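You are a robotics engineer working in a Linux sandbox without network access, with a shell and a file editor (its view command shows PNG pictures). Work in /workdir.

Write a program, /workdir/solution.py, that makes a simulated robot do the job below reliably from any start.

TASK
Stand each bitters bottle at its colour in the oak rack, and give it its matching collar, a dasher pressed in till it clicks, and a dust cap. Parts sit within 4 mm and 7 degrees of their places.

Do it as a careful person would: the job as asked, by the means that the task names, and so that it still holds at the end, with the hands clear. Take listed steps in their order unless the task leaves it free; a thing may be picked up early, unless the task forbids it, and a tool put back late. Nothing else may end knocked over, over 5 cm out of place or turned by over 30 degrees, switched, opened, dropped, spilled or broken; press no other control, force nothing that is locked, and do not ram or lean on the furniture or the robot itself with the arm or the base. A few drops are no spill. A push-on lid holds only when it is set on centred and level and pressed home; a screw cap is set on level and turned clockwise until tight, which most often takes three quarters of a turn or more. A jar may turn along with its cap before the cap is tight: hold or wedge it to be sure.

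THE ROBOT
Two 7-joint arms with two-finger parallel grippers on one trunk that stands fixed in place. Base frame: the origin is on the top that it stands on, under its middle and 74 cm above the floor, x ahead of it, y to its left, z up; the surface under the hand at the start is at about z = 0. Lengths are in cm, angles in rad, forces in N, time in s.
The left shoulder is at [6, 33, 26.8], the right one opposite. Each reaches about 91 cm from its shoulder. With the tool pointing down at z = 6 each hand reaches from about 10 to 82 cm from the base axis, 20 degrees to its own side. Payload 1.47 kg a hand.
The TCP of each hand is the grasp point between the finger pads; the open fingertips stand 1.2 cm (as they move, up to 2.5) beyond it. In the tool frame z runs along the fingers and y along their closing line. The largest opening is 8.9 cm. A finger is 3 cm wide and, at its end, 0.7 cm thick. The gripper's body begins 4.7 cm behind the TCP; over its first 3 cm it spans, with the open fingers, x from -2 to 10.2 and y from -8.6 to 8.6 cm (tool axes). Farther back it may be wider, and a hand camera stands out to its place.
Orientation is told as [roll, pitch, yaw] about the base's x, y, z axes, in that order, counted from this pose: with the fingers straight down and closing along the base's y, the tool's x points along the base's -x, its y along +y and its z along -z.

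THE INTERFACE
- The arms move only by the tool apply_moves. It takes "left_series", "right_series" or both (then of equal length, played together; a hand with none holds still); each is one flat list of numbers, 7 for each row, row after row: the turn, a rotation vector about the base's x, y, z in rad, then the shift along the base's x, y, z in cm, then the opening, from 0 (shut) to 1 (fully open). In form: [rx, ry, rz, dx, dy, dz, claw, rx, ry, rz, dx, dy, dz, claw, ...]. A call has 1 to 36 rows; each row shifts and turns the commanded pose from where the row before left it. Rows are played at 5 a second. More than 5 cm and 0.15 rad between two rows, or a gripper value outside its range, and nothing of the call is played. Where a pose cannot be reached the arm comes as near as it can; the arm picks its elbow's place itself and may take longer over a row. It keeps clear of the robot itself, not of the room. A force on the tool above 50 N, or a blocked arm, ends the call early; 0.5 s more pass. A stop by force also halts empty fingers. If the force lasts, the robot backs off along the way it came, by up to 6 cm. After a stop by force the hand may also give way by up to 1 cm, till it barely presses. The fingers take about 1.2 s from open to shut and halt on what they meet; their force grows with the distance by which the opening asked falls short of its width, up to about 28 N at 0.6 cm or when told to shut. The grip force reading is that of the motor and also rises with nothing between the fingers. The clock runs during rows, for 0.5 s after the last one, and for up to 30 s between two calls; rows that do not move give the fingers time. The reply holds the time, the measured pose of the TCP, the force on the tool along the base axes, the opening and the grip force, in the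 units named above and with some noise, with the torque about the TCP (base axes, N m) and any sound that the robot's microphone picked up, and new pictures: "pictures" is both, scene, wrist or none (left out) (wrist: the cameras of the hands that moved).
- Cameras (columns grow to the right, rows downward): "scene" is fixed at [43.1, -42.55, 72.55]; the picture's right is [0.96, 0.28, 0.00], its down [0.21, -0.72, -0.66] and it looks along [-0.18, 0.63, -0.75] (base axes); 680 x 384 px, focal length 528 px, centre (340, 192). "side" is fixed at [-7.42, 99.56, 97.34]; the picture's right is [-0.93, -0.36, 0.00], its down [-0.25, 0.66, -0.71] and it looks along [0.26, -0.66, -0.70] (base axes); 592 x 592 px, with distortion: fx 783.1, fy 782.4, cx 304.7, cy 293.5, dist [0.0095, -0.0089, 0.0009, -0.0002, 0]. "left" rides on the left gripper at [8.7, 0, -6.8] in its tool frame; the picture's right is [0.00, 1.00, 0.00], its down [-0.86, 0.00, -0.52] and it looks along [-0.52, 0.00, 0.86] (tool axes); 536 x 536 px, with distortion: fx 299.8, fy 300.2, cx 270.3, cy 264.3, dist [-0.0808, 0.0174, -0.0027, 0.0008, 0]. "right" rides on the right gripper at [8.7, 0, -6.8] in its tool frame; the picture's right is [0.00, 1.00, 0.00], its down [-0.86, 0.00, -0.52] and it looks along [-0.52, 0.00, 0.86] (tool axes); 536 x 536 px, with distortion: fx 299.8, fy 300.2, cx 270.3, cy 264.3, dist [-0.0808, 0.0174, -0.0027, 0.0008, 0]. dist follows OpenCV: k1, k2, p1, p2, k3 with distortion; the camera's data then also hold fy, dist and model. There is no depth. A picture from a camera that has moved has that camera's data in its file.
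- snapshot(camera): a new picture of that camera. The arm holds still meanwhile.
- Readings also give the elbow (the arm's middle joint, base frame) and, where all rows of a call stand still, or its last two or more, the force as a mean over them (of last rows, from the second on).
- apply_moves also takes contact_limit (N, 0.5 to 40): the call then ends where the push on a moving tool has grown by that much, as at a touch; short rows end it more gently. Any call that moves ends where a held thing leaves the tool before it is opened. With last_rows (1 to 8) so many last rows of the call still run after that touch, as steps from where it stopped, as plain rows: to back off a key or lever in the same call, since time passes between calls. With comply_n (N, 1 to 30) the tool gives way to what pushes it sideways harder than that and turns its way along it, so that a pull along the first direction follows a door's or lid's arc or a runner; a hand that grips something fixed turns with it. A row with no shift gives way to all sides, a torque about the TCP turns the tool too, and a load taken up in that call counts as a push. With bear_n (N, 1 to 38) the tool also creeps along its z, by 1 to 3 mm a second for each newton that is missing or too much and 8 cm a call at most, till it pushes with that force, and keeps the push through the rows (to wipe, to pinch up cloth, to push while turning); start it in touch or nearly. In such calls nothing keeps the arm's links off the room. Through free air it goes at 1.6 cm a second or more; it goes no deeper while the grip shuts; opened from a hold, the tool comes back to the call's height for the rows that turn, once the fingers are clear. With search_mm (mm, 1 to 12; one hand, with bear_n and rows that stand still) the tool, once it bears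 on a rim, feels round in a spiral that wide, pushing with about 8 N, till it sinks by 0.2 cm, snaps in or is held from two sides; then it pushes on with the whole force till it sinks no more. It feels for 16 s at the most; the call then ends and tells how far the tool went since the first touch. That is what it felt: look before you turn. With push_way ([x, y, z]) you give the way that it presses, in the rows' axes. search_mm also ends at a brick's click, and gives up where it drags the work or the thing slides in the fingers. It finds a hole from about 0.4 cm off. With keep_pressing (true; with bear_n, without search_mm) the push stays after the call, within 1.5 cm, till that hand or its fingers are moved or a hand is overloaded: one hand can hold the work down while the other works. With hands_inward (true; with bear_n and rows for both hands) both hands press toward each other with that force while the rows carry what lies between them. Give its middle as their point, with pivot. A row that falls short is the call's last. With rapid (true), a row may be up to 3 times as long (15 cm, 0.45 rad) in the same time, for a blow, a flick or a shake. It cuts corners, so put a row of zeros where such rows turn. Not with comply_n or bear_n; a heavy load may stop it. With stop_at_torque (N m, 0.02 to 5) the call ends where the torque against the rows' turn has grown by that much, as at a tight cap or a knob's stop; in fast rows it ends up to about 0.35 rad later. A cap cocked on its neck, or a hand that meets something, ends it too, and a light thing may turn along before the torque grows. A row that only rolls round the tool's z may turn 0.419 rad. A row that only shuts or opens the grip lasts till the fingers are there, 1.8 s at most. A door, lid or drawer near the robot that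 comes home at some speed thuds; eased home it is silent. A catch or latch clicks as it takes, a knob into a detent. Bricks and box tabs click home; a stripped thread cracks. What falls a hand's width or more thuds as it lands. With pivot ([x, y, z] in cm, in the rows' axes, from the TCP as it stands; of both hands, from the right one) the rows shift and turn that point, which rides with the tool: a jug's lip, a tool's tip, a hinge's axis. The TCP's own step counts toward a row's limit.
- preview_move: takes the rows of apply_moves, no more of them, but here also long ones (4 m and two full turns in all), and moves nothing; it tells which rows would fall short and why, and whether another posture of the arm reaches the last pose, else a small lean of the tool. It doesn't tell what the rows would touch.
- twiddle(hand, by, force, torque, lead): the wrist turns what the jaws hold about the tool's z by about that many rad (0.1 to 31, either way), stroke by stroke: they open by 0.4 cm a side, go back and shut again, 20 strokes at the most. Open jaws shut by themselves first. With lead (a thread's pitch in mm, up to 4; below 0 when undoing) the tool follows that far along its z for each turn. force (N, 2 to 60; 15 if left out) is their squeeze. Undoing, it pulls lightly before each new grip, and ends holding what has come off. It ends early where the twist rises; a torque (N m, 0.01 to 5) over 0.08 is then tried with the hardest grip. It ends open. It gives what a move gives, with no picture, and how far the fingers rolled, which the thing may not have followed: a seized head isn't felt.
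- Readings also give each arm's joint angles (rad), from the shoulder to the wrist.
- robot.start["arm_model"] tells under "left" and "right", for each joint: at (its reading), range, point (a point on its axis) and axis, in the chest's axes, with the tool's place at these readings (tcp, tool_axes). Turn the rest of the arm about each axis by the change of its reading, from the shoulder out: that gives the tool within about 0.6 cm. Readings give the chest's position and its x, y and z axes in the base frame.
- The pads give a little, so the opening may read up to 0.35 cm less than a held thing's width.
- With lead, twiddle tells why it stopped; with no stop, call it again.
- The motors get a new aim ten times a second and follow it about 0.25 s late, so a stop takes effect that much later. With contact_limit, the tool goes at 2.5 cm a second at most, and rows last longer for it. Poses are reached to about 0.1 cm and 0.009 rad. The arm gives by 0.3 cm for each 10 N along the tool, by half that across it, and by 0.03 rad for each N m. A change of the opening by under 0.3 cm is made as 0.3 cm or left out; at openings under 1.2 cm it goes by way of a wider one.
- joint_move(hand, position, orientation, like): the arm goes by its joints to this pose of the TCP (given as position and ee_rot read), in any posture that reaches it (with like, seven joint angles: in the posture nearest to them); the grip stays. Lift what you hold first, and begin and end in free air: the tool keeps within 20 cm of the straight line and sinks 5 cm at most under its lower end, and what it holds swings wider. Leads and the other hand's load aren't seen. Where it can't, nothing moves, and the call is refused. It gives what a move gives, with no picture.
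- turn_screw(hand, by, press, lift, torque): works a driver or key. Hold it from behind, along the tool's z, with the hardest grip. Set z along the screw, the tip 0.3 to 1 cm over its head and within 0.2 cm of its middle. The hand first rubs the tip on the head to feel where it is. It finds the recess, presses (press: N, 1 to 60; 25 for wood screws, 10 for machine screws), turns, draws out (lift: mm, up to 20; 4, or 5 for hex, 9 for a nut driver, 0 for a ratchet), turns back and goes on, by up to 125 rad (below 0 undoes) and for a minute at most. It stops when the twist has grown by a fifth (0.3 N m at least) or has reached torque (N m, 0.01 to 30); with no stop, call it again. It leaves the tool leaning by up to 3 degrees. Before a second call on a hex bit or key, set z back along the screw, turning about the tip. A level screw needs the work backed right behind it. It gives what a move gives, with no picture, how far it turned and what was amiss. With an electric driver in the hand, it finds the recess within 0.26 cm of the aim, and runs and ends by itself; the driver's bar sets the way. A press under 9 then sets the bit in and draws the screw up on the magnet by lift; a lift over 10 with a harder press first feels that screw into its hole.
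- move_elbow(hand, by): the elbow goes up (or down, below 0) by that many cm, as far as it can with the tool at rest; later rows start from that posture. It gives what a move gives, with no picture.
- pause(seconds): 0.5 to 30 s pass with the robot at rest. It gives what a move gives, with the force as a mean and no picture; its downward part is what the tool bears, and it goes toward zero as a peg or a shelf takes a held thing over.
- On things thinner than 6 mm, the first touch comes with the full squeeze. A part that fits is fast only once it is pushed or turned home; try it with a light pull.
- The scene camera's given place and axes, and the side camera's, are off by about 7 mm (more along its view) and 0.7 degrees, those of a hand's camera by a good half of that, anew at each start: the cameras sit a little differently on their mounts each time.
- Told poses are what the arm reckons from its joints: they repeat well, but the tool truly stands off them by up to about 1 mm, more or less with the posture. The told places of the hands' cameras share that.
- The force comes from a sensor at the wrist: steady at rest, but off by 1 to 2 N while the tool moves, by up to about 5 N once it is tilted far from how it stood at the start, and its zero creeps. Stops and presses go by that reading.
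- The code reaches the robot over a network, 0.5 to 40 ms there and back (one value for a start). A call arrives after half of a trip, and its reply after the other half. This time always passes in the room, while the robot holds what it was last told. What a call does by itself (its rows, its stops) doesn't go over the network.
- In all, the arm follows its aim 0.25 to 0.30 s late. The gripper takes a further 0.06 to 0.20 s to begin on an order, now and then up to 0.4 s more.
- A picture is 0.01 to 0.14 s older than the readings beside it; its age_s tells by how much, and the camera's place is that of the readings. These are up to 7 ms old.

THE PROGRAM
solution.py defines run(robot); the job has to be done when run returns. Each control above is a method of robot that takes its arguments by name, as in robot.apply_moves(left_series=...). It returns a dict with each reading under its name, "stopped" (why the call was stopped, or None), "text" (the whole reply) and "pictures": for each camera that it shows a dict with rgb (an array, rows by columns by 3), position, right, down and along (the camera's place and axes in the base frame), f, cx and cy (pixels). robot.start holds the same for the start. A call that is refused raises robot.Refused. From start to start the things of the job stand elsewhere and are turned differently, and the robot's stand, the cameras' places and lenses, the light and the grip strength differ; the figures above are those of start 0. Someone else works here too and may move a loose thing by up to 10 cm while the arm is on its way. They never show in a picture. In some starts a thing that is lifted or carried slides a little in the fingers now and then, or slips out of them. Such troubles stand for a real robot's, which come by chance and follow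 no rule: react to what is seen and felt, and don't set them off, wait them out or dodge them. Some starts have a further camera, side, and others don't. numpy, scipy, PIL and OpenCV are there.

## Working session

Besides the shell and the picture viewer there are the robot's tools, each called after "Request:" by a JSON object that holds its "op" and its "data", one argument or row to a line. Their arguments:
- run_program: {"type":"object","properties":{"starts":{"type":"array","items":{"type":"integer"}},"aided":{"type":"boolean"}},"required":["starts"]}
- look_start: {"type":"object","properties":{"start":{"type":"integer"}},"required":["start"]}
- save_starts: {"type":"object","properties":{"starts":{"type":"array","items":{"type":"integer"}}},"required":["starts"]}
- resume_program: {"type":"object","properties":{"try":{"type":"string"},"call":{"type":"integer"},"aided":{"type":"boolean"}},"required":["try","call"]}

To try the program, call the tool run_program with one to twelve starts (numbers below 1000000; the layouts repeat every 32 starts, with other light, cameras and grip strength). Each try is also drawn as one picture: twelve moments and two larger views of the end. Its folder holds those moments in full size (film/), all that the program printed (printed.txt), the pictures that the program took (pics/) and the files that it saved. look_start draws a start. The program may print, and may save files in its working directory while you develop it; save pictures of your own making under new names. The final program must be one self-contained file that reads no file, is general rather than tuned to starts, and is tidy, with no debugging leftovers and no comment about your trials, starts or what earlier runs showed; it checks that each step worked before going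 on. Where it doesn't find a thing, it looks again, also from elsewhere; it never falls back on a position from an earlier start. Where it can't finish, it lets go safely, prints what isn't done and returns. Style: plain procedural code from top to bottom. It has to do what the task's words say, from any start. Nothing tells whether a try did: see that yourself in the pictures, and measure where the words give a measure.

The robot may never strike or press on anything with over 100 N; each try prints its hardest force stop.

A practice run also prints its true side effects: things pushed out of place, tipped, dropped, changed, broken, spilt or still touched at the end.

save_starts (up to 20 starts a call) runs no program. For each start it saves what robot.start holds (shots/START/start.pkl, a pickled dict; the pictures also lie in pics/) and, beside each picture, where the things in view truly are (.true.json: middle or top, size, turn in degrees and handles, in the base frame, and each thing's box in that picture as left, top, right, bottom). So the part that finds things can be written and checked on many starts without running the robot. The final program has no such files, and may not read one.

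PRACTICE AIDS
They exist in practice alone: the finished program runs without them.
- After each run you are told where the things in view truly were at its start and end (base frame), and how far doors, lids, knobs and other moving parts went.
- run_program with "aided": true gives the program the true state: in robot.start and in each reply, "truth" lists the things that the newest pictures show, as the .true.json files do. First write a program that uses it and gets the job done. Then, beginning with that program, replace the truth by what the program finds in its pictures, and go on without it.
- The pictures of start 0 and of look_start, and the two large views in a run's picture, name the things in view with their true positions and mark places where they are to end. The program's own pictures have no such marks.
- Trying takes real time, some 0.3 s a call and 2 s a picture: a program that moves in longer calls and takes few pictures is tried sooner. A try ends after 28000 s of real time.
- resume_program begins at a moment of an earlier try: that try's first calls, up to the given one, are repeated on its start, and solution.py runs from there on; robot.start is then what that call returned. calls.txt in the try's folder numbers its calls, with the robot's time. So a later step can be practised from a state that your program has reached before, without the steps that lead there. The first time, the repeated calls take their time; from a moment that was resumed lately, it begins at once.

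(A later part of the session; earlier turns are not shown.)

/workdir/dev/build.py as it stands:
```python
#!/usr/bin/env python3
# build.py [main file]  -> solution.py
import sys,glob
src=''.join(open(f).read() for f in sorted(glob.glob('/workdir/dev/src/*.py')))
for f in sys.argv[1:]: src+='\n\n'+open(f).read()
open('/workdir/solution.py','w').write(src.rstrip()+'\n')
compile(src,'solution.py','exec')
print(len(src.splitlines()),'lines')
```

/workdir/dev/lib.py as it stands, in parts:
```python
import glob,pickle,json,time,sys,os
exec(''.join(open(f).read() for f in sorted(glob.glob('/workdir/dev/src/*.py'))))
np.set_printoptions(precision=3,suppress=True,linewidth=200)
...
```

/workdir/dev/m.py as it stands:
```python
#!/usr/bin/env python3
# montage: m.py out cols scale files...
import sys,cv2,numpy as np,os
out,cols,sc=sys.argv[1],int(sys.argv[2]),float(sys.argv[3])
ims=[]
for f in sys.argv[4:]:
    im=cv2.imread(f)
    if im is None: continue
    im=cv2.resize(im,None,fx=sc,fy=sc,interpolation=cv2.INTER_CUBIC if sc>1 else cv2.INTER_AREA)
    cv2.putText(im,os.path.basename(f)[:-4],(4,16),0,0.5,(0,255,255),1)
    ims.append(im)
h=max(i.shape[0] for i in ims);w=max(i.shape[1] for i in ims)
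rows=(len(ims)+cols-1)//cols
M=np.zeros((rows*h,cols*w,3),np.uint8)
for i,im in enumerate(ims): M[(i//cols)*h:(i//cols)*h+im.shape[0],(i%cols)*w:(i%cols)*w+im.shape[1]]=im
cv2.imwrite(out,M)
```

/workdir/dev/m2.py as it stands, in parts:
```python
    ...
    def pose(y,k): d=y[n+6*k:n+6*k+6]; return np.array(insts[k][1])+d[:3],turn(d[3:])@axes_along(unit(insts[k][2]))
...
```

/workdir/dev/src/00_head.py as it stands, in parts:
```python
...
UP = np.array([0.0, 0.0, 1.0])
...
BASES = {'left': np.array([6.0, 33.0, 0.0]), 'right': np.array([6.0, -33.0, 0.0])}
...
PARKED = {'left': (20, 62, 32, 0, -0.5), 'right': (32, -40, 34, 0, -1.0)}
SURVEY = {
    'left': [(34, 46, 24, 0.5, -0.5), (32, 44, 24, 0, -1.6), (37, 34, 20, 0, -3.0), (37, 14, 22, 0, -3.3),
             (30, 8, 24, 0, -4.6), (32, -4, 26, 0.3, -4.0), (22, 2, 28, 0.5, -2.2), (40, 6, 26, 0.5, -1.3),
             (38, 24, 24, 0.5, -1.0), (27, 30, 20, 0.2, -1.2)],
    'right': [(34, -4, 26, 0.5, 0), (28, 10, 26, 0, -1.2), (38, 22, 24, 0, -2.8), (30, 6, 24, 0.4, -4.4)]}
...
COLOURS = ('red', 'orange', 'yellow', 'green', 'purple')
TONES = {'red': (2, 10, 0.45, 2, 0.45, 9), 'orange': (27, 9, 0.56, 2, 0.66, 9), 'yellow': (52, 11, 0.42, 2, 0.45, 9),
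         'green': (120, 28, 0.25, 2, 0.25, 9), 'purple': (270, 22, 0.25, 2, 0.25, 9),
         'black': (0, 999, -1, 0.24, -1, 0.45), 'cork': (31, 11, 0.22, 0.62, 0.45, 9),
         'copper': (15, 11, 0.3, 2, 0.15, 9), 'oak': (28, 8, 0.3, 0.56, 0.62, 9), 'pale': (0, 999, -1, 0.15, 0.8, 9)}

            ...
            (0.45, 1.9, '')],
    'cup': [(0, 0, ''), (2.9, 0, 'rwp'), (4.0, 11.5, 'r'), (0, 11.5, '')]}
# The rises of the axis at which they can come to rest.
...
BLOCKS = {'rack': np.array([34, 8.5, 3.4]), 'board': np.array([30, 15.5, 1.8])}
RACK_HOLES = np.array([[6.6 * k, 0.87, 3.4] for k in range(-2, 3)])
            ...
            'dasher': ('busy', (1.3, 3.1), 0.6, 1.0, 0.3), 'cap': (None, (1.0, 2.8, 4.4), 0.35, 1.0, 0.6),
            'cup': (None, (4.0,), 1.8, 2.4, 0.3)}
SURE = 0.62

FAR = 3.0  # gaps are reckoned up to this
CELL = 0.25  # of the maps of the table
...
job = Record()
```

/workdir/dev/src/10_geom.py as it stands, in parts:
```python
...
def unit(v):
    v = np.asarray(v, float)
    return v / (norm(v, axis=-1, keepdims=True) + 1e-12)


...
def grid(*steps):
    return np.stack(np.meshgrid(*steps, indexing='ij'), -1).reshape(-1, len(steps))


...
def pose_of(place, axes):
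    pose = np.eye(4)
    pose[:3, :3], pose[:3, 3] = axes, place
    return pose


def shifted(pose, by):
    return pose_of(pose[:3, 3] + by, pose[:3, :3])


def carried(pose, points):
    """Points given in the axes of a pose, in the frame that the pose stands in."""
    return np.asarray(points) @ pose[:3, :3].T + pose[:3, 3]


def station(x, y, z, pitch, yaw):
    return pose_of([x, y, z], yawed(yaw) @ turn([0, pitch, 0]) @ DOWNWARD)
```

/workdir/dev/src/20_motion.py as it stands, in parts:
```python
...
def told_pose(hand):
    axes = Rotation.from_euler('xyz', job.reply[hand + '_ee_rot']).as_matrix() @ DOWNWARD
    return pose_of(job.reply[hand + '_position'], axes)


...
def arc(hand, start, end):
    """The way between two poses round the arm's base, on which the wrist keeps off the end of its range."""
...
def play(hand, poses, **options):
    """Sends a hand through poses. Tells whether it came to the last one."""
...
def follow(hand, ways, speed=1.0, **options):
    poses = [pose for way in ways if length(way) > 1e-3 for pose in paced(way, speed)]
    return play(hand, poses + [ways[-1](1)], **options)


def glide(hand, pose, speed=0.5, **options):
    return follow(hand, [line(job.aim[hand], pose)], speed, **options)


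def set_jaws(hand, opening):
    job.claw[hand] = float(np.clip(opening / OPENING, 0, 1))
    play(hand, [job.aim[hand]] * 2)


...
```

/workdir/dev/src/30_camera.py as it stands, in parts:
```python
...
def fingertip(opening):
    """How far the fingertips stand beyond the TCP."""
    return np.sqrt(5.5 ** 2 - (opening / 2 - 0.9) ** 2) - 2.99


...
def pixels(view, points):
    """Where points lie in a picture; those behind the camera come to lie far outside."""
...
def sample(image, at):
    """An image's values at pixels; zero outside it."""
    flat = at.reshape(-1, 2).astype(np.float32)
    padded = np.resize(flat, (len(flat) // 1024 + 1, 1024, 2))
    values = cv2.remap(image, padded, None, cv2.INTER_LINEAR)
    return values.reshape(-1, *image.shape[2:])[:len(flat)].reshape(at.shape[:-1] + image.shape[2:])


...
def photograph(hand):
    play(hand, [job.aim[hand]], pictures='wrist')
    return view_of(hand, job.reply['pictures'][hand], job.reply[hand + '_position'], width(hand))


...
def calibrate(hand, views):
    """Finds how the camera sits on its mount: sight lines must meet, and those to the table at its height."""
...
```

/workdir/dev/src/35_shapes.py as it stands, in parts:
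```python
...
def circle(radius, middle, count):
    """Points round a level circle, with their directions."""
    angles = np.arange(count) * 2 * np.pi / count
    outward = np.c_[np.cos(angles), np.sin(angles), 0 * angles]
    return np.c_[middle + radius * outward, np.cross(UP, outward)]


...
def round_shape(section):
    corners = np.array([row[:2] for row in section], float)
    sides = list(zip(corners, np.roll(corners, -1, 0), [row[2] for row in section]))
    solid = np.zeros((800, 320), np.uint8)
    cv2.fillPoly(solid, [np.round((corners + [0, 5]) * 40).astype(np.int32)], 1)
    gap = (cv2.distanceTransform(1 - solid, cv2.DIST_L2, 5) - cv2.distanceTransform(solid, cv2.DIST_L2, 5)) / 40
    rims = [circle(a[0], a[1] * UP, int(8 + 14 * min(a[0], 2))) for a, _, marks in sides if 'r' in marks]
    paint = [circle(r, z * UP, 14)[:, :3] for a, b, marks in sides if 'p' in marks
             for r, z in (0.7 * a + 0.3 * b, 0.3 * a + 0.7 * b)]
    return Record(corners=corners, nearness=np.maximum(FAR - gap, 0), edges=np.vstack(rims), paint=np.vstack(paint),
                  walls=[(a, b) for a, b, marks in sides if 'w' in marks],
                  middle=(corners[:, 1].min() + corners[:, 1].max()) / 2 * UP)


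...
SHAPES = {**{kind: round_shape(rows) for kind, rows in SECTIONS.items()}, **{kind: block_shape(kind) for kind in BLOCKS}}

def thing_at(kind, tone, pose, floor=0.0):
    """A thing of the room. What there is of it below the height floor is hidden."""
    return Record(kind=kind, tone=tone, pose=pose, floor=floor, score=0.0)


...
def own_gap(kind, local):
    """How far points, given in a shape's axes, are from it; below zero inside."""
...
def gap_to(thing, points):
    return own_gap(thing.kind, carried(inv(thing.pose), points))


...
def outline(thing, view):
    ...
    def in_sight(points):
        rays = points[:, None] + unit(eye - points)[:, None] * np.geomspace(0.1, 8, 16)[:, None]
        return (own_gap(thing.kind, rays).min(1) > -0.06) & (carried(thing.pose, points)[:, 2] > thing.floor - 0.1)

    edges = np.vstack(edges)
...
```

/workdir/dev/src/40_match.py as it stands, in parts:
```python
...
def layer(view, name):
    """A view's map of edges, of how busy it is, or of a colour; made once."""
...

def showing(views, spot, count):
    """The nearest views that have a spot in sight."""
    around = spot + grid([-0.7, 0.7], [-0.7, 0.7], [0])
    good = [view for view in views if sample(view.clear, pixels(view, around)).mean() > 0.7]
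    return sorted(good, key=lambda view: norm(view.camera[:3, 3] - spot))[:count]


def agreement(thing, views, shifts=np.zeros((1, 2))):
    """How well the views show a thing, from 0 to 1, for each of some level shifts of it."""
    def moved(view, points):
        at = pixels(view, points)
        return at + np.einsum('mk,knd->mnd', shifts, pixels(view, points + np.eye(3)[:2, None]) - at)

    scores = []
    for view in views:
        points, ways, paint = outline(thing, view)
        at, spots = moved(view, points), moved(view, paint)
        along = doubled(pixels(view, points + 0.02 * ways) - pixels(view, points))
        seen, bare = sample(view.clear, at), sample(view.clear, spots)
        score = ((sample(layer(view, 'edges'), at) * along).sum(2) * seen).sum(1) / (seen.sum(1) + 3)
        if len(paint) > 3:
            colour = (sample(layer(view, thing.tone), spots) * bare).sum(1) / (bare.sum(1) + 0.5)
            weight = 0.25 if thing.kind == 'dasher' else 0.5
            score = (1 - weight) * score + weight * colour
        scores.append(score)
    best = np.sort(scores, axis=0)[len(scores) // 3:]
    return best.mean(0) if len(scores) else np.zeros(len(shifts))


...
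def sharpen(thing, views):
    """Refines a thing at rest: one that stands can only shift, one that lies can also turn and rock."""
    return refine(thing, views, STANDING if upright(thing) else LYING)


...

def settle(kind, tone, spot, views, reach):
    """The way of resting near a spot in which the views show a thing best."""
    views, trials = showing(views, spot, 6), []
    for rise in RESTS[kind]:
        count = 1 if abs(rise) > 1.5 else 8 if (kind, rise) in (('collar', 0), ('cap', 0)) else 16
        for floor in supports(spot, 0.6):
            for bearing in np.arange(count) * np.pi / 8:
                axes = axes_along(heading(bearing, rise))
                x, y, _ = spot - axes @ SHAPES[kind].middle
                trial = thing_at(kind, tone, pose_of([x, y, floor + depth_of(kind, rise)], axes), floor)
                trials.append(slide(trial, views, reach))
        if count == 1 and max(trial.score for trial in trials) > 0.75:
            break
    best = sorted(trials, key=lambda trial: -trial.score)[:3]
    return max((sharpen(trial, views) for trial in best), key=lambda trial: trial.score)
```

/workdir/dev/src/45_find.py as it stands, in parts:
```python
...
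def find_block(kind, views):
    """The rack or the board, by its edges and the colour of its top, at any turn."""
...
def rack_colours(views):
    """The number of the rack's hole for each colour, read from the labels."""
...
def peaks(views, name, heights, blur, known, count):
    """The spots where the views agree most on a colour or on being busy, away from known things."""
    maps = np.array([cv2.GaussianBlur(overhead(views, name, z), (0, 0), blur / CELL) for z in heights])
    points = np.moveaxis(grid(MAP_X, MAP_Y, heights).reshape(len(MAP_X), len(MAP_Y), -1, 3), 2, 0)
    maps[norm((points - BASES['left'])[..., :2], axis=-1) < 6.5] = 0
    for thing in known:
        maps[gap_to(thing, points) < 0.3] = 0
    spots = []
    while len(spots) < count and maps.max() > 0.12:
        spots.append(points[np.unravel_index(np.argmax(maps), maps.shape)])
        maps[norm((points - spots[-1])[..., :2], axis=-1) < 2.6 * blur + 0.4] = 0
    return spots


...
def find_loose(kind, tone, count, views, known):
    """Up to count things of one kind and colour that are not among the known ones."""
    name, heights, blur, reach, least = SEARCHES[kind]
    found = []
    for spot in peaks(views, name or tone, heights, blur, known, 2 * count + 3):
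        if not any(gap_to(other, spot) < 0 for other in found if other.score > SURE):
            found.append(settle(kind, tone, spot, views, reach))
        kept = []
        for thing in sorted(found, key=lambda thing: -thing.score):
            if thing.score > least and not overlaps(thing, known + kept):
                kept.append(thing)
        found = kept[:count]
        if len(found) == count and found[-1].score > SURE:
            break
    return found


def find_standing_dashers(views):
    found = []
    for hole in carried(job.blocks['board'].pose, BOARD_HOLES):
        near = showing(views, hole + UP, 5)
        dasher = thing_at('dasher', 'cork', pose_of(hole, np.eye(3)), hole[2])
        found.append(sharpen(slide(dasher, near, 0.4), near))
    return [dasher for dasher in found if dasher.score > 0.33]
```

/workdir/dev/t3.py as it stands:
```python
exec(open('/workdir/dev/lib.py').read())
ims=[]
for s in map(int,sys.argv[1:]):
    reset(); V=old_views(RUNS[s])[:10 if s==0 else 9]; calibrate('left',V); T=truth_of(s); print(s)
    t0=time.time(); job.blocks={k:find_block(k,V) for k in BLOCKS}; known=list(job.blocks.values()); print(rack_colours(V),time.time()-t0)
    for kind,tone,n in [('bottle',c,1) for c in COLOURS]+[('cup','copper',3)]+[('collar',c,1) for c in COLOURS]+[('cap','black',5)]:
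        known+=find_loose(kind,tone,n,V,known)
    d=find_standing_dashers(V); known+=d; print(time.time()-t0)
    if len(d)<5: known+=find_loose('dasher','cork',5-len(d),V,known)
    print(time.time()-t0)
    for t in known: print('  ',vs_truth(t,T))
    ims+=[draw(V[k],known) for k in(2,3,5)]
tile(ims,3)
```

```bash
cd /workdir; python3 - <<'EOF'
def sub(p,a,b,n=1):
    p='/workdir/dev/src/'+p; s=open(p).read(); assert a in s,(p,a); open(p,'w').write(s.replace(a,b) if n==0 else s.replace(a,b,n))
sub('00_head.py',"[(0, 0, ''), (2.9, 0, 'rwp'), (4.0, 11.5, 'r'), (0, 11.5, '')]","[(0, 0, ''), (2.5, 0, 'rwp'), (2.88, 9.35, 'r'), (0, 9.35, '')]")
sub('00_head.py',"'orange': (27, 9, 0.56, 2, 0.66, 9)","'orange': (26, 7, 0.54, 2, 0.5, 9)")
sub('00_head.py',"'cup': (None, (4.0,), 1.8, 2.4, 0.3)","'cup': (None, (6.0,), 1.6, 2.0, 0.4)")
sub('35_shapes.py','''def thing_at(kind, tone, pose, floor=0.0):
    """A thing of the room. What there is of it below the height floor is hidden."""
    return Record(kind=kind, tone=tone, pose=pose, floor=floor, score=0.0)
''','''def thing_at(kind, tone, pose, beside=()):
    """A thing of the room, with those beside it that may hide some of it."""
    return Record(kind=kind, tone=tone, pose=pose, beside=list(beside), score=0.0)
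''')
sub('35_shapes.py','''        rays = points[:, None] + unit(eye - points)[:, None] * np.geomspace(0.1, 8, 16)[:, None]
        return (own_gap(thing.kind, rays).min(1) > -0.06) & (carried(thing.pose, points)[:, 2] > thing.floor - 0.1)
''','''        rays = carried(thing.pose, points[:, None] + unit(eye - points)[:, None] * SIGHT[:, None])
        return np.min([gap_to(other, rays).min(1, initial=FAR) for other in [thing] + thing.beside], axis=0) > -0.06
''')
sub('00_head.py',"FAR = 3.0","SIGHT = np.geomspace(0.1, 8, 16)  # steps along a line of sight\nFAR = 3.0")
sub('35_shapes.py','''    return Record(corners=corners, nearness=np.maximum(FAR - gap, 0), edges=np.vstack(rims), paint=np.vstack(paint),
                  walls=[(a, b) for a, b, marks in sides if 'w' in marks],
                  middle=(corners[:, 1].min() + corners[:, 1].max()) / 2 * UP)''','''    centre = (corners[:, 1].min() + corners[:, 1].max()) / 2
    return Record(corners=corners, nearness=np.maximum(FAR - gap, 0), edges=np.vstack(rims), paint=np.vstack(paint),
                  walls=[(a, b) for a, b, marks in sides if 'w' in marks], middle=centre * UP,
                  radius=norm(corners - [0, centre], axis=1).max())''')
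sub('40_match.py','''def showing(views, spot, count):
    """The nearest views that have a spot in sight."""
    around = spot + grid([-0.7, 0.7], [-0.7, 0.7], [0])
    good = [view for view in views if sample(view.clear, pixels(view, around)).mean() > 0.7]
    return sorted(good, key=lambda view: norm(view.camera[:3, 3] - spot))[:count]
''','''def in_view(view, spot, known):
    around = spot + grid([-0.7, 0.7], [-0.7, 0.7], [0])
    ray = spot + np.outer(np.arange(1, 15, 0.7), unit(view.camera[:3, 3] - spot))
    return sample(view.clear, pixels(view, around)).mean() > 0.7 and all(gap_to(thing, ray).min() > 0 for thing in known)


def showing(views, spot, count, known=()):
    """The nearest views that have a spot in sight, past the known things."""
    good = [view for view in views if in_view(view, spot, known)]
    return sorted(good, key=lambda view: norm(view.camera[:3, 3] - spot))[:count]
''')
sub('40_match.py','''            colour = (sample(layer(view, thing.tone), spots) * bare).sum(1) / (bare.sum(1) + 0.5)
''','''            halo = circle(SHAPES[thing.kind].radius + 0.6, 0, 12)[:, :3] @ view.camera[:3, :3].T + middle(thing)
            colour = (sample(layer(view, thing.tone), spots) * bare).sum(1) / (bare.sum(1) + 0.5)
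            colour *= 1 - sample(layer(view, thing.tone), moved(view, halo)).mean(1) ** 2
''')
sub('40_match.py','''def settle(kind, tone, spot, views, reach):
    """The way of resting near a spot in which the views show a thing best."""
    views, trials = showing(views, spot, 6), []
''','''def settle(kind, tone, spot, views, reach, known):
    """The way of resting near a spot in which the views show a thing best."""
    views, trials = showing(views, spot, 6, known), []
    beside = [other for other in known if gap_to(other, spot) < 2]
''')
sub('40_match.py',"axes), floor)","axes), beside)")
sub('45_find.py',"settle(kind, tone, spot, views, reach)","settle(kind, tone, spot, views, reach, known + found)")
sub('45_find.py',"pose_of(hole, np.eye(3)), hole[2])","pose_of(hole, np.eye(3)), [job.blocks['board']])")
sub('45_find.py','''    maps = np.array([cv2.GaussianBlur(overhead(views, name, z), (0, 0), blur / CELL) for z in heights])
''','''    maps = np.array([cv2.GaussianBlur(level, (0, 0), blur / CELL) - cv2.GaussianBlur(level, (0, 0), (2 + blur) / CELL)
                     for level in (overhead(views, name, z) for z in heights)])
''')
sub('45_find.py',"maps.max() > 0.12","maps.max() > 0.08")
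sub('45_find.py',"2 * count + 3)","count + 7)")
EOF
cat >> dev/lib.py <<'EOF'
def sub(p,a,b):
    p='/workdir/dev/src/'+p; s=open(p).read(); assert s.count(a)==1,(p,s.count(a),a); open(p,'w').write(s.replace(a,b))
EOF
cat > dev/ed.py <<'EOF'
import glob
def sub(a,b):
    hits=[f for f in glob.glob('/workdir/dev/src/*.py') if a in open(f).read()]
    assert len(hits)==1 and open(hits[0]).read().count(a)==1,(hits,a)
    s=open(hits[0]).read(); open(hits[0],'w').write(s.replace(a,b))
def redef(name,text):
    """replace a whole top-level function"""
    import re
    for f in glob.glob('/workdir/dev/src/*.py'):
        s=open(f).read(); m=re.search(r'^def '+name+r'\(.*?\n\n\n',s,re.S|re.M)
        if m: open(f,'w').write(s[:m.start()]+(text.strip('\n')+'\n\n\n' if text else '')+s[m.end():]); return
    raise KeyError(name)
EOF
sed -i "s/    for t in known: print('  ',vs_truth(t,T))/    print(len(known),' '.join(f'{t.kind[:3]}:{t.score:.2f}' for t in known))\n    for t in known:\n        if 'BAD' in vs_truth(t,T) or not upright(t) or t.kind=='cup': print('  ',vs_truth(t,T))/" dev/t3.py; python3 dev/t3.py 0 3 28 35 40
```

```text
0
{'red': np.int64(0), 'orange': np.int64(1), 'yellow': np.int64(2), 'green': np.int64(3), 'purple': np.int64(4)} 3.7345800399780273
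14.065073013305664
18.32102608680725
25 rac:0.81 boa:0.79 bot:0.62 bot:0.56 bot:0.67 bot:0.73 bot:0.61 cup:0.54 cup:0.50 cup:0.50 col:0.75 col:0.74 col:0.81 col:0.79 col:0.81 cap:0.80 cap:0.80 cap:0.80 cap:0.80 cap:0.79 das:0.57 das:0.55 das:0.55 das:0.60 das:0.47
   cup    copper [ 42.97 -19.24   4.68] tilt 0 sc 0.54
   cup    copper [ 33.01 -19.47   4.67] tilt 0 sc 0.50
   cup    copper [ 27.73 -27.05   4.67] tilt 0 sc 0.50
   collar orange [32.16 39.55  1.47] tilt 49 sc 0.74 err [ 0.06  0.05 -0.03] T48
   dasher cork   [27.73  4.16  1.31] tilt 90 sc 0.47
3
{'red': np.int64(0), 'orange': np.int64(1), 'yellow': np.int64(2), 'green': np.int64(3), 'purple': np.int64(4)} 3.484205484390259
14.224348545074463
17.417994499206543
25 rac:0.81 boa:0.83 bot:0.62 bot:0.72 bot:0.75 bot:0.68 bot:0.64 cup:0.60 cup:0.53 cup:0.47 col:0.74 col:0.74 col:0.82 col:0.77 col:0.77 cap:0.81 cap:0.80 cap:0.80 cap:0.80 cap:0.73 das:0.58 das:0.65 das:0.58 das:0.59 das:0.35
   cup    copper [ 41.82 -18.06   4.67] tilt 0 sc 0.60
   cup    copper [ 23.91 -18.13   4.68] tilt 0 sc 0.53
   cup    copper [ 32.99 -19.45   4.67] tilt 0 sc 0.47
   dasher cork   [33.82 39.02  1.5 ] tilt 57 sc 0.35
28
{'red': np.int64(0), 'orange': np.int64(1), 'yellow': np.int64(2), 'green': np.int64(3), 'purple': np.int64(4)} 3.5879693031311035
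12.875145673751831
17.18255591392517
25 rac:0.85 boa:0.74 bot:0.69 bot:0.70 bot:0.81 bot:0.75 bot:0.66 cup:0.66 cup:0.65 cup:0.48 col:0.76 col:0.67 col:0.83 col:0.81 col:0.81 cap:0.81 cap:0.80 cap:0.79 cap:0.66 cap:0.65 das:0.62 das:0.60 das:0.64 das:0.59 das:0.49
   cup    copper [42.12 -8.01  4.68] tilt 0 sc 0.66
   cup    copper [32.97 -7.99  4.68] tilt 0 sc 0.65
   cup    copper [23.97 -8.    4.68] tilt 0 sc 0.48
   collar orange [35.46 49.6   1.46] tilt 51 sc 0.67 err [ 0.06 -0.   -0.04] T49
   cap    black  [18.53 42.52  0.83] tilt 90 sc 0.66 err [0.03 0.02 0.03] T90
   cap    black  [17.82 40.73  0.83] tilt 92 sc 0.65 err [0.12 0.13 0.03] T90
   dasher cork   [26.95 12.95  1.29] tilt 90 sc 0.49
35
{'red': np.int64(0), 'orange': np.int64(1), 'yellow': np.int64(2), 'green': np.int64(3), 'purple': np.int64(4)} 3.437556266784668
14.34635853767395
17.140662908554077
25 rac:0.84 boa:0.83 bot:0.58 bot:0.73 bot:0.74 bot:0.68 bot:0.68 cup:0.68 cup:0.54 cup:0.52 col:0.73 col:0.70 col:0.82 col:0.77 col:0.77 cap:0.80 cap:0.80 cap:0.79 cap:0.79 cap:0.69 das:0.58 das:0.60 das:0.62 das:0.58 das:0.36
   cup    copper [ 42.06 -18.07   4.67] tilt 0 sc 0.68
   cup    copper [ 23.99 -18.1    4.68] tilt 0 sc 0.54
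   cup    copper [ 32.98 -19.64   4.68] tilt 0 sc 0.52
   dasher cork   [33.78 39.09  1.5 ] tilt 57 sc 0.36
40
{'red': np.int64(0), 'orange': np.int64(1), 'yellow': np.int64(2), 'green': np.int64(3), 'purple': np.int64(4)} 3.586268424987793
13.05494499206543
13.054961204528809
24 rac:0.84 boa:0.81 bot:0.66 bot:0.72 bot:0.80 bot:0.72 bot:0.67 cup:0.66 cup:0.59 cup:0.51 col:0.75 col:0.60 col:0.80 col:0.78 col:0.77 cap:0.78 cap:0.78 cap:0.76 cap:0.75 das:0.56 das:0.54 das:0.53 das:0.51 das:0.52
   cup    copper [23.95  1.96  4.68] tilt 0 sc 0.66
   cup    copper [32.99  2.02  4.68] tilt 0 sc 0.59
   cup    copper [ 27.45 -25.08   4.67] tilt 0 sc 0.51
   collar orange [40.29 54.81  1.38] tilt 90 sc 0.60 err [-0.01 -0.09 -0.12] T90
```

```bash
cd /workdir; python3 - <<'EOF'
exec(open('dev/ed.py').read())
sub("'copper': (15, 11, 0.3, 2, 0.15, 9)","'copper': (15, 11, 0.3, 2, 0.55, 9)")
EOF
cat > dev/x_phys.py <<'EOF'
import pickle
def say(tag,h='left'):
    r=job.reply
    extra=[l for l in r['text'].split('\n') if not l.startswith(('left_','right_','t:','chest','left joints','right joints'))]
    print(tag,r['t'],r[h+'_position'],r[h+'_ee_rot'],'F',r[h+'_force'],'T',r[h+'_ft_torque'],'w',r[h+'_grip_width'],r[h+'_grip_force'],extra)
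def run(robot):
    job.robot, job.reply = robot, robot.start
    job.aim = {h: told_pose(h) for h in BASES}
    job.claw = {h: 1.0 for h in BASES}
    job.white={h:np.float32([200,200,200]) for h in BASES}; job.mount={h:np.zeros(6) for h in BASES}
    h='left'; log=[]
    def go(h,P):
        if not follow(h,[arc(h,job.aim[h],P)]): print('FAIL',h,job.reply['text'])
    def pic(tag):
        v=photograph(h); log.append((tag,job.reply)); return v
    go('right',station(*PARKED['right']))
    V=[]
    for s in SURVEY['left']: go(h,station(*s)); V.append(pic('survey'))
    calibrate(h,V); job.reply=robot.move_elbow(hand=h,by=15)
    job.blocks={k:find_block(k,V) for k in BLOCKS}; known=list(job.blocks.values()); holes=rack_colours(V)
    for kind,tone,n in [('bottle',c,1) for c in COLOURS]+[('collar',c,1) for c in COLOURS]+[('cap','black',5)]:
        known+=find_loose(kind,tone,n,V,known)
    known+=find_standing_dashers(V)
    TIP={'bottle':8.2,'collar':0.25,'dasher':0.15,'cap':0.7}; DIA={'bottle':1.92,'collar':2.9,'dasher':2.6,'cap':1.7}
    SEAT={'bottle':1.4,'collar':9.1,'dasher':11.8,'cap':12.75}
    for i,col in enumerate(('purple','green')):
      hole=carried(job.blocks['rack'].pose,RACK_HOLES[holes[col]]); stack=None
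      for kind in ('bottle','collar','dasher','cap'):
        c=[t for t in known if t.kind==kind and (t.tone==col or t.tone not in COLOURS)]
        t=sorted(c,key=lambda t:-norm(middle(t)-BASES[h]))[0]; known.remove(t)
        p=t.pose[:3,3]; dz=TIP[kind]+fingertip(DIA[kind]); yaw=-np.pi/2 if kind!='cap' else -2.8
        up=max(p[2]+dz+5,15)
        go(h,station(p[0],p[1],26,0,yaw)); set_jaws(h,DIA[kind]+1.6)
        glide(h,station(p[0],p[1],p[2]+dz+4,0,yaw)); v=pic(kind+' hover')
        sharpen(t,[v]); print(kind,'moved',(t.pose[:3,3]-p).round(2),round(t.score,2)); p=t.pose[:3,3]
        glide(h,station(p[0],p[1],p[2]+dz,0,yaw),0.3); say('at')
        set_jaws(h,0); say('shut'); pic(kind+' shut')
        glide(h,station(p[0],p[1],26,0,yaw)); pic(kind+' lifted'); say('lift')
        go(h,station(hole[0],hole[1],26,0,-np.pi/2))
        ent={'bottle':3.4,'collar':11.8,'dasher':13.0,'cap':14.45}[kind]
        glide(h,station(hole[0],hole[1],ent+dz+3.5,0,-np.pi/2)); v=pic(kind+' above'); say('above')
        if stack:
            stack.beside=[job.blocks['rack']]; sharpen(stack,[v]); print('stack',(stack.pose[:3,3]-hole).round(2),round(stack.score,2)); hole=stack.pose[:3,3].copy()
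        glide(h,station(hole[0],hole[1],ent+dz+0.6,0,-np.pi/2)); pic(kind+' near'); say('near')
        glide(h,station(hole[0],hole[1],SEAT[kind]+dz-0.6,0,-np.pi/2),0.04,contact_limit=4); say('contact'); print('origin z',told_pose(h)[2,3]-dz); pic(kind+' contact')
        if kind=='dasher' or (kind=='cap' and i):
            for f in ((8,15,25,36) if kind=='dasher' else (8,)):
                play(h,[job.aim[h]]*8,bear_n=f); job.aim[h]=told_pose(h); say('bear %d'%f); print('origin z',told_pose(h)[2,3]-dz)
                if 'click' in job.reply['text']: break
            pic('pressed')
        set_jaws(h,DIA[kind]+1.2); say('open')
        glide(h,shifted(job.aim[h],5*UP)); pic(kind+' done'); glide(h,station(hole[0],hole[1],26,0,-np.pi/2))
        if kind=='bottle': stack=thing_at('bottle',col,pose_of([hole[0],hole[1],1.4],np.eye(3)))
    pickle.dump((job.mount,log),open('log.pkl','wb'))
EOF
python3 dev/build.py dev/x_phys.py
```

```text
763 lines
```

Request:
{"op": "run_program", "data": {
  "starts": [1],
  "aided": true
}}

```text
start 1: the program crashed; ended at 169 s after 87 calls; force stops 0; side effects: none; picture: runs/009_start1/film.png
truly, at the start (base frame, cm): oak bitters rack middle [44.5, 17.9, 1.7], turned -91.0 degrees; red bitters bottle middle [22.3, 2.4, 5.2], turned -119.0 degrees; red collar middle [34.5, 25.5, 2.5], turned -90.0 degrees; black dust cap middle [16.7, 43.4, 1.1], turned -177.0 degrees; orange bitters bottle middle [32.4, 0.1, 5.2], turned -109.0 degrees; orange collar middle [33.2, 48.1, 0.7], turned 17.0 degrees; black dust cap middle [24.7, 35.2, 2.9], turned 104.0 degrees; yellow bitters bottle middle [27.1, 10.4, 5.2], turned -43.0 degrees; yellow collar middle [35.6, 20.1, 2.5], turned -36.0 degrees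; black dust cap middle [19.5, 29.2, 1.1], turned -67.0 degrees; green bitters bottle middle [12.7, 14.2, 5.2], turned -4.0 degrees; green collar middle [33.8, 30.1, 2.5], turned 19.0 degrees; black dust cap middle [18.9, 22.6, 1.1], turned 68.0 degrees; purple bitters bottle middle [34.0, 6.4, 5.2], turned -89.0 degrees; purple collar middle [36.2, 37.1, 2.5], turned -72.0 degrees; black dust cap middle [14.6, 19.8, 1.1], turned 45.0 degrees
truly, at the end (base frame, cm): oak bitters rack middle [44.5, 17.9, 1.7], turned -91.0 degrees; red bitters bottle middle [22.3, 2.4, 5.2], turned -119.0 degrees; red collar middle [34.5, 25.5, 2.5], turned -90.0 degrees; black dust cap middle [16.7, 43.4, 1.1], turned -177.0 degrees; orange bitters bottle middle [32.4, 0.1, 5.2], turned -109.0 degrees; orange collar middle [33.2, 48.1, 0.7], turned 17.0 degrees; black dust cap middle [24.7, 35.2, 2.9], turned 104.0 degrees; yellow bitters bottle middle [27.1, 10.4, 5.2], turned -43.0 degrees; yellow collar middle [35.6, 20.1, 2.5], turned -36.0 degrees; black dust cap middle [19.5, 29.2, 1.1], turned -67.0 degrees; green bitters bottle middle [12.7, 14.2, 5.2], turned -4.0 degrees; green collar middle [33.8, 30.1, 2.5], turned 19.0 degrees; black dust cap middle [18.9, 22.6, 1.1], turned 68.0 degrees; purple bitters bottle middle [45.2, 4.7, 6.4], turned -90.0 degrees; purple collar middle [45.3, 4.7, 9.9], turned -75.0 degrees; black dust cap middle [14.6, 19.8, 1.1], turned 45.0 degrees
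 4.73, 11.95] [0.0, 0.0, -1.571] F [-0.1, 0.3, 0.8] T [-0.03, 0.01, 0.0] w 2.88 27.4 ["stopped in row 23 (left hand): the force on the tool changed by as much as was asked; the commanded pose now lies on the row's line, as far along as the tool got"]
origin z 9.21756909591359
open 121.4 [45.16, 4.82, 11.97] [0.0, 0.0, -1.571] F [0.0, 0.1, 0.3] T [-0.02, 0.0, -0.01] w 4.16 0.1 []
dasher moved [ 0.02  0.03 -0.  ] 0.62
at 134.9 [28.93, 19.6, 4.43] [0.0, 0.0, -1.571] F [0.0, 0.1, 0.2] T [-0.01, 0.01, 0.0] w 4.16 0.1 []
shut 136.4 [28.92, 19.6, 4.43] [0.0, 0.0, -1.571] F [-0.1, 0.2, 0.4] T [-0.02, 0.01, 0.0] w 2.6 28.1 []
lift 141.1 [28.9, 19.62, 26.0] [0.0, 0.0, -1.571] F [0.2, 0.2, -0.1] T [-0.02, 0.03, 0.0] w 2.6 27.9 []
above 146.2 [45.08, 4.82, 19.11] [0.0, 0.0, -1.571] F [0.2, 0.1, 0.2] T [-0.01, 0.02, 0.0] w 2.6 27.6 []
stack [-0.01  0.02 -0.  ] 0.68
near 148.5 [45.04, 4.88, 16.24] [0.0, 0.0, -1.571] F [0.0, 0.2, 0.0] T [-0.02, 0.0, 0.01] w 2.6 28.0 []
contact 152.1 [45.11, 4.86, 14.38] [0.0, 0.0, -1.571] F [0.4, -0.2, 1.1] T [-0.06, 0.02, -0.01] w 2.6 26.9 ["stopped in row 15 (left hand): the force on the tool changed by as much as was asked; the commanded pose now lies on the row's line, as far along as the tool got"]
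origin z 11.73456473923901
bear 8 155.0 [45.16, 4.75, 14.35] [0.003, -0.002, -1.571] F [-0.3, 1.0, 8.8] T [0.01, 0.07, 0.0] w 2.6 28.1 []
origin z 11.704564739239009
bear 15 157.1 [45.23, 4.67, 14.33] [0.007, -0.002, -1.571] F [-2.1, 2.2, 15.8] T [0.03, 0.13, 0.0] w 2.6 28.4 []
origin z 11.68456473923901
bear 25 159.3 [45.38, 4.63, 14.22] [0.011, -0.005, -1.573] F [-3.8, 3.0, 25.5] T [0.05, 0.17, -0.02] w 2.6 28.2 ['heard: snap']
origin z 11.57456473923901
bear 36 161.4 [45.41, 4.47, 13.01] [0.011, -0.005, -1.573] F [-6.8, 5.0, 35.8] T [0.09, 0.33, -0.01] w 2.56 28.5 []
origin z 10.36456473923901
open 164.5 [45.35, 4.51, 12.98] [0.009, -0.004, -1.571] F [0.1, 0.2, 0.1] T [-0.03, 0.02, 0.0] w 3.84 0.1 []
Traceback (most recent call last):
  File "solution.py", line 739, in run
    t=sorted(c,key=lambda t:-norm(middle(t)-BASES[h]))[0]; known.remove(t)
                                                           ~~~~~~~~~~~~^^^
ValueError: The truth value of an array with more than one element is ambiguous. Use a.any() or a.all()
```

```bash
cd /workdir; cut -c1-190 runs/009_start1/printed.txt | head -24; ls runs/009_start1/pics/*left.png | tail -22 | tr '\n' ' '; python3 dev/m.py dev/a.png 4 0.75 $(ls runs/009_start1/pics/*left.png | tail -22 | sed -n '1p;3,4p;6,8p;10,11p;13,15p;17,18p;20,22p')
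```

```text
bottle moved [0.   0.05 0.  ] 0.66
at 65.6 [34.1, 6.39, 10.64] [0.0, 0.0, -1.571] F [-0.2, 0.0, 0.3] T [0.01, -0.03, 0.0] w 3.52 0.0 []
shut 67.2 [34.1, 6.39, 10.65] [0.0, 0.0, -1.571] F [-0.1, 0.0, 0.4] T [0.0, -0.04, 0.0] w 2.04 27.5 []
lift 71.3 [34.04, 6.38, 26.0] [0.0, 0.0, -1.571] F [-0.2, 0.1, -1.4] T [0.0, -0.02, 0.0] w 2.04 27.9 []
above 75.8 [45.25, 4.7, 17.61] [0.0, 0.0, -1.571] F [0.0, 0.0, -1.1] T [0.0, 0.01, 0.0] w 2.04 27.9 []
near 78.1 [45.17, 4.69, 14.7] [0.0, 0.0, -1.571] F [0.0, 0.1, -1.1] T [0.0, 0.0, 0.0] w 2.04 27.9 []
contact 82.9 [45.21, 4.64, 11.85] [0.0, 0.002, -1.571] F [-0.3, 0.3, 0.6] T [0.02, 0.0, 0.0] w 2.04 28.0 ["stopped in row 22 (left hand): the force on the tool changed by as much as was aske
origin z 1.1403272824648933
open 85.1 [45.21, 4.64, 11.84] [0.0, 0.002, -1.571] F [0.1, 0.0, 0.3] T [0.0, 0.01, 0.0] w 3.08 0.1 []
collar moved [ 0.03 -0.02 -0.  ] 0.78
at 99.8 [36.18, 37.14, 4.54] [0.0, 0.002, -1.571] F [0.1, 0.1, 0.3] T [-0.01, 0.02, 0.0] w 4.48 0.0 []
shut 101.3 [36.17, 37.14, 4.54] [0.0, 0.002, -1.571] F [-0.2, 0.1, 0.5] T [-0.02, -0.01, 0.0] w 2.88 27.6 []
lift 106.0 [36.21, 37.13, 25.98] [0.0, 0.002, -1.571] F [-0.1, 0.1, 0.0] T [-0.02, -0.01, 0.0] w 2.88 27.9 []
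above 111.9 [45.22, 4.77, 18.05] [0.0, 0.0, -1.571] F [0.0, 0.2, 0.4] T [-0.03, 0.0, 0.0] w 2.88 27.8 []
stack [-0.03  0.04 -1.99] 0.68
near 114.2 [45.21, 4.8, 15.14] [0.0, 0.0, -1.571] F [0.1, 0.2, 0.2] T [-0.03, 0.01, 0.0] w 2.88 28.1 []
contact 119.3 [45.23, 4.73, 11.95] [0.0, 0.0, -1.571] F [-0.1, 0.3, 0.8] T [-0.03, 0.01, 0.0] w 2.88 27.4 ["stopped in row 23 (left hand): the force on the tool changed by as much as was ask
origin z 9.21756909591359
open 121.4 [45.16, 4.82, 11.97] [0.0, 0.0, -1.571] F [0.0, 0.1, 0.3] T [-0.02, 0.0, -0.01] w 4.16 0.1 []
dasher moved [ 0.02  0.03 -0.  ] 0.62
at 134.9 [28.93, 19.6, 4.43] [0.0, 0.0, -1.571] F [0.0, 0.1, 0.2] T [-0.01, 0.01, 0.0] w 4.16 0.1 []
shut 136.4 [28.92, 19.6, 4.43] [0.0, 0.0, -1.571] F [-0.1, 0.2, 0.4] T [-0.02, 0.01, 0.0] w 2.6 28.1 []
lift 141.1 [28.9, 19.62, 26.0] [0.0, 0.0, -1.571] F [0.2, 0.2, -0.1] T [-0.02, 0.03, 0.0] w 2.6 27.9 []
above 146.2 [45.08, 4.82, 19.11] [0.0, 0.0, -1.571] F [0.2, 0.1, 0.2] T [-0.01, 0.02, 0.0] w 2.6 27.6 []
runs/009_start1/pics/033_left.png runs/009_start1/pics/037_left.png runs/009_start1/pics/039_left.png runs/009_start1/pics/043_left.png runs/009_start1/pics/046_left.png runs/009_start1/pics/049_left.png runs/009_start1/pics/052_left.png runs/009_start1/pics/059_left.png runs/009_start1/pics/062_left.png runs/009_start1/pics/065_left.png runs/009_start1/pics/069_left.png runs/009_start1/pics/071_left.png runs/009_start1/pics/074_left.png runs/009_start1/pics/077_left.png runs/009_start1/pics/083_left.png runs/009_start1/pics/087_left.png runs/009_start1/pics/090_left.png runs/009_start1/pics/093_left.png runs/009_start1/pics/096_left.png runs/009_start1/pics/098_left.png runs/009_start1/pics/104_left.png runs/009_start1/pics/108_left.png 
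```

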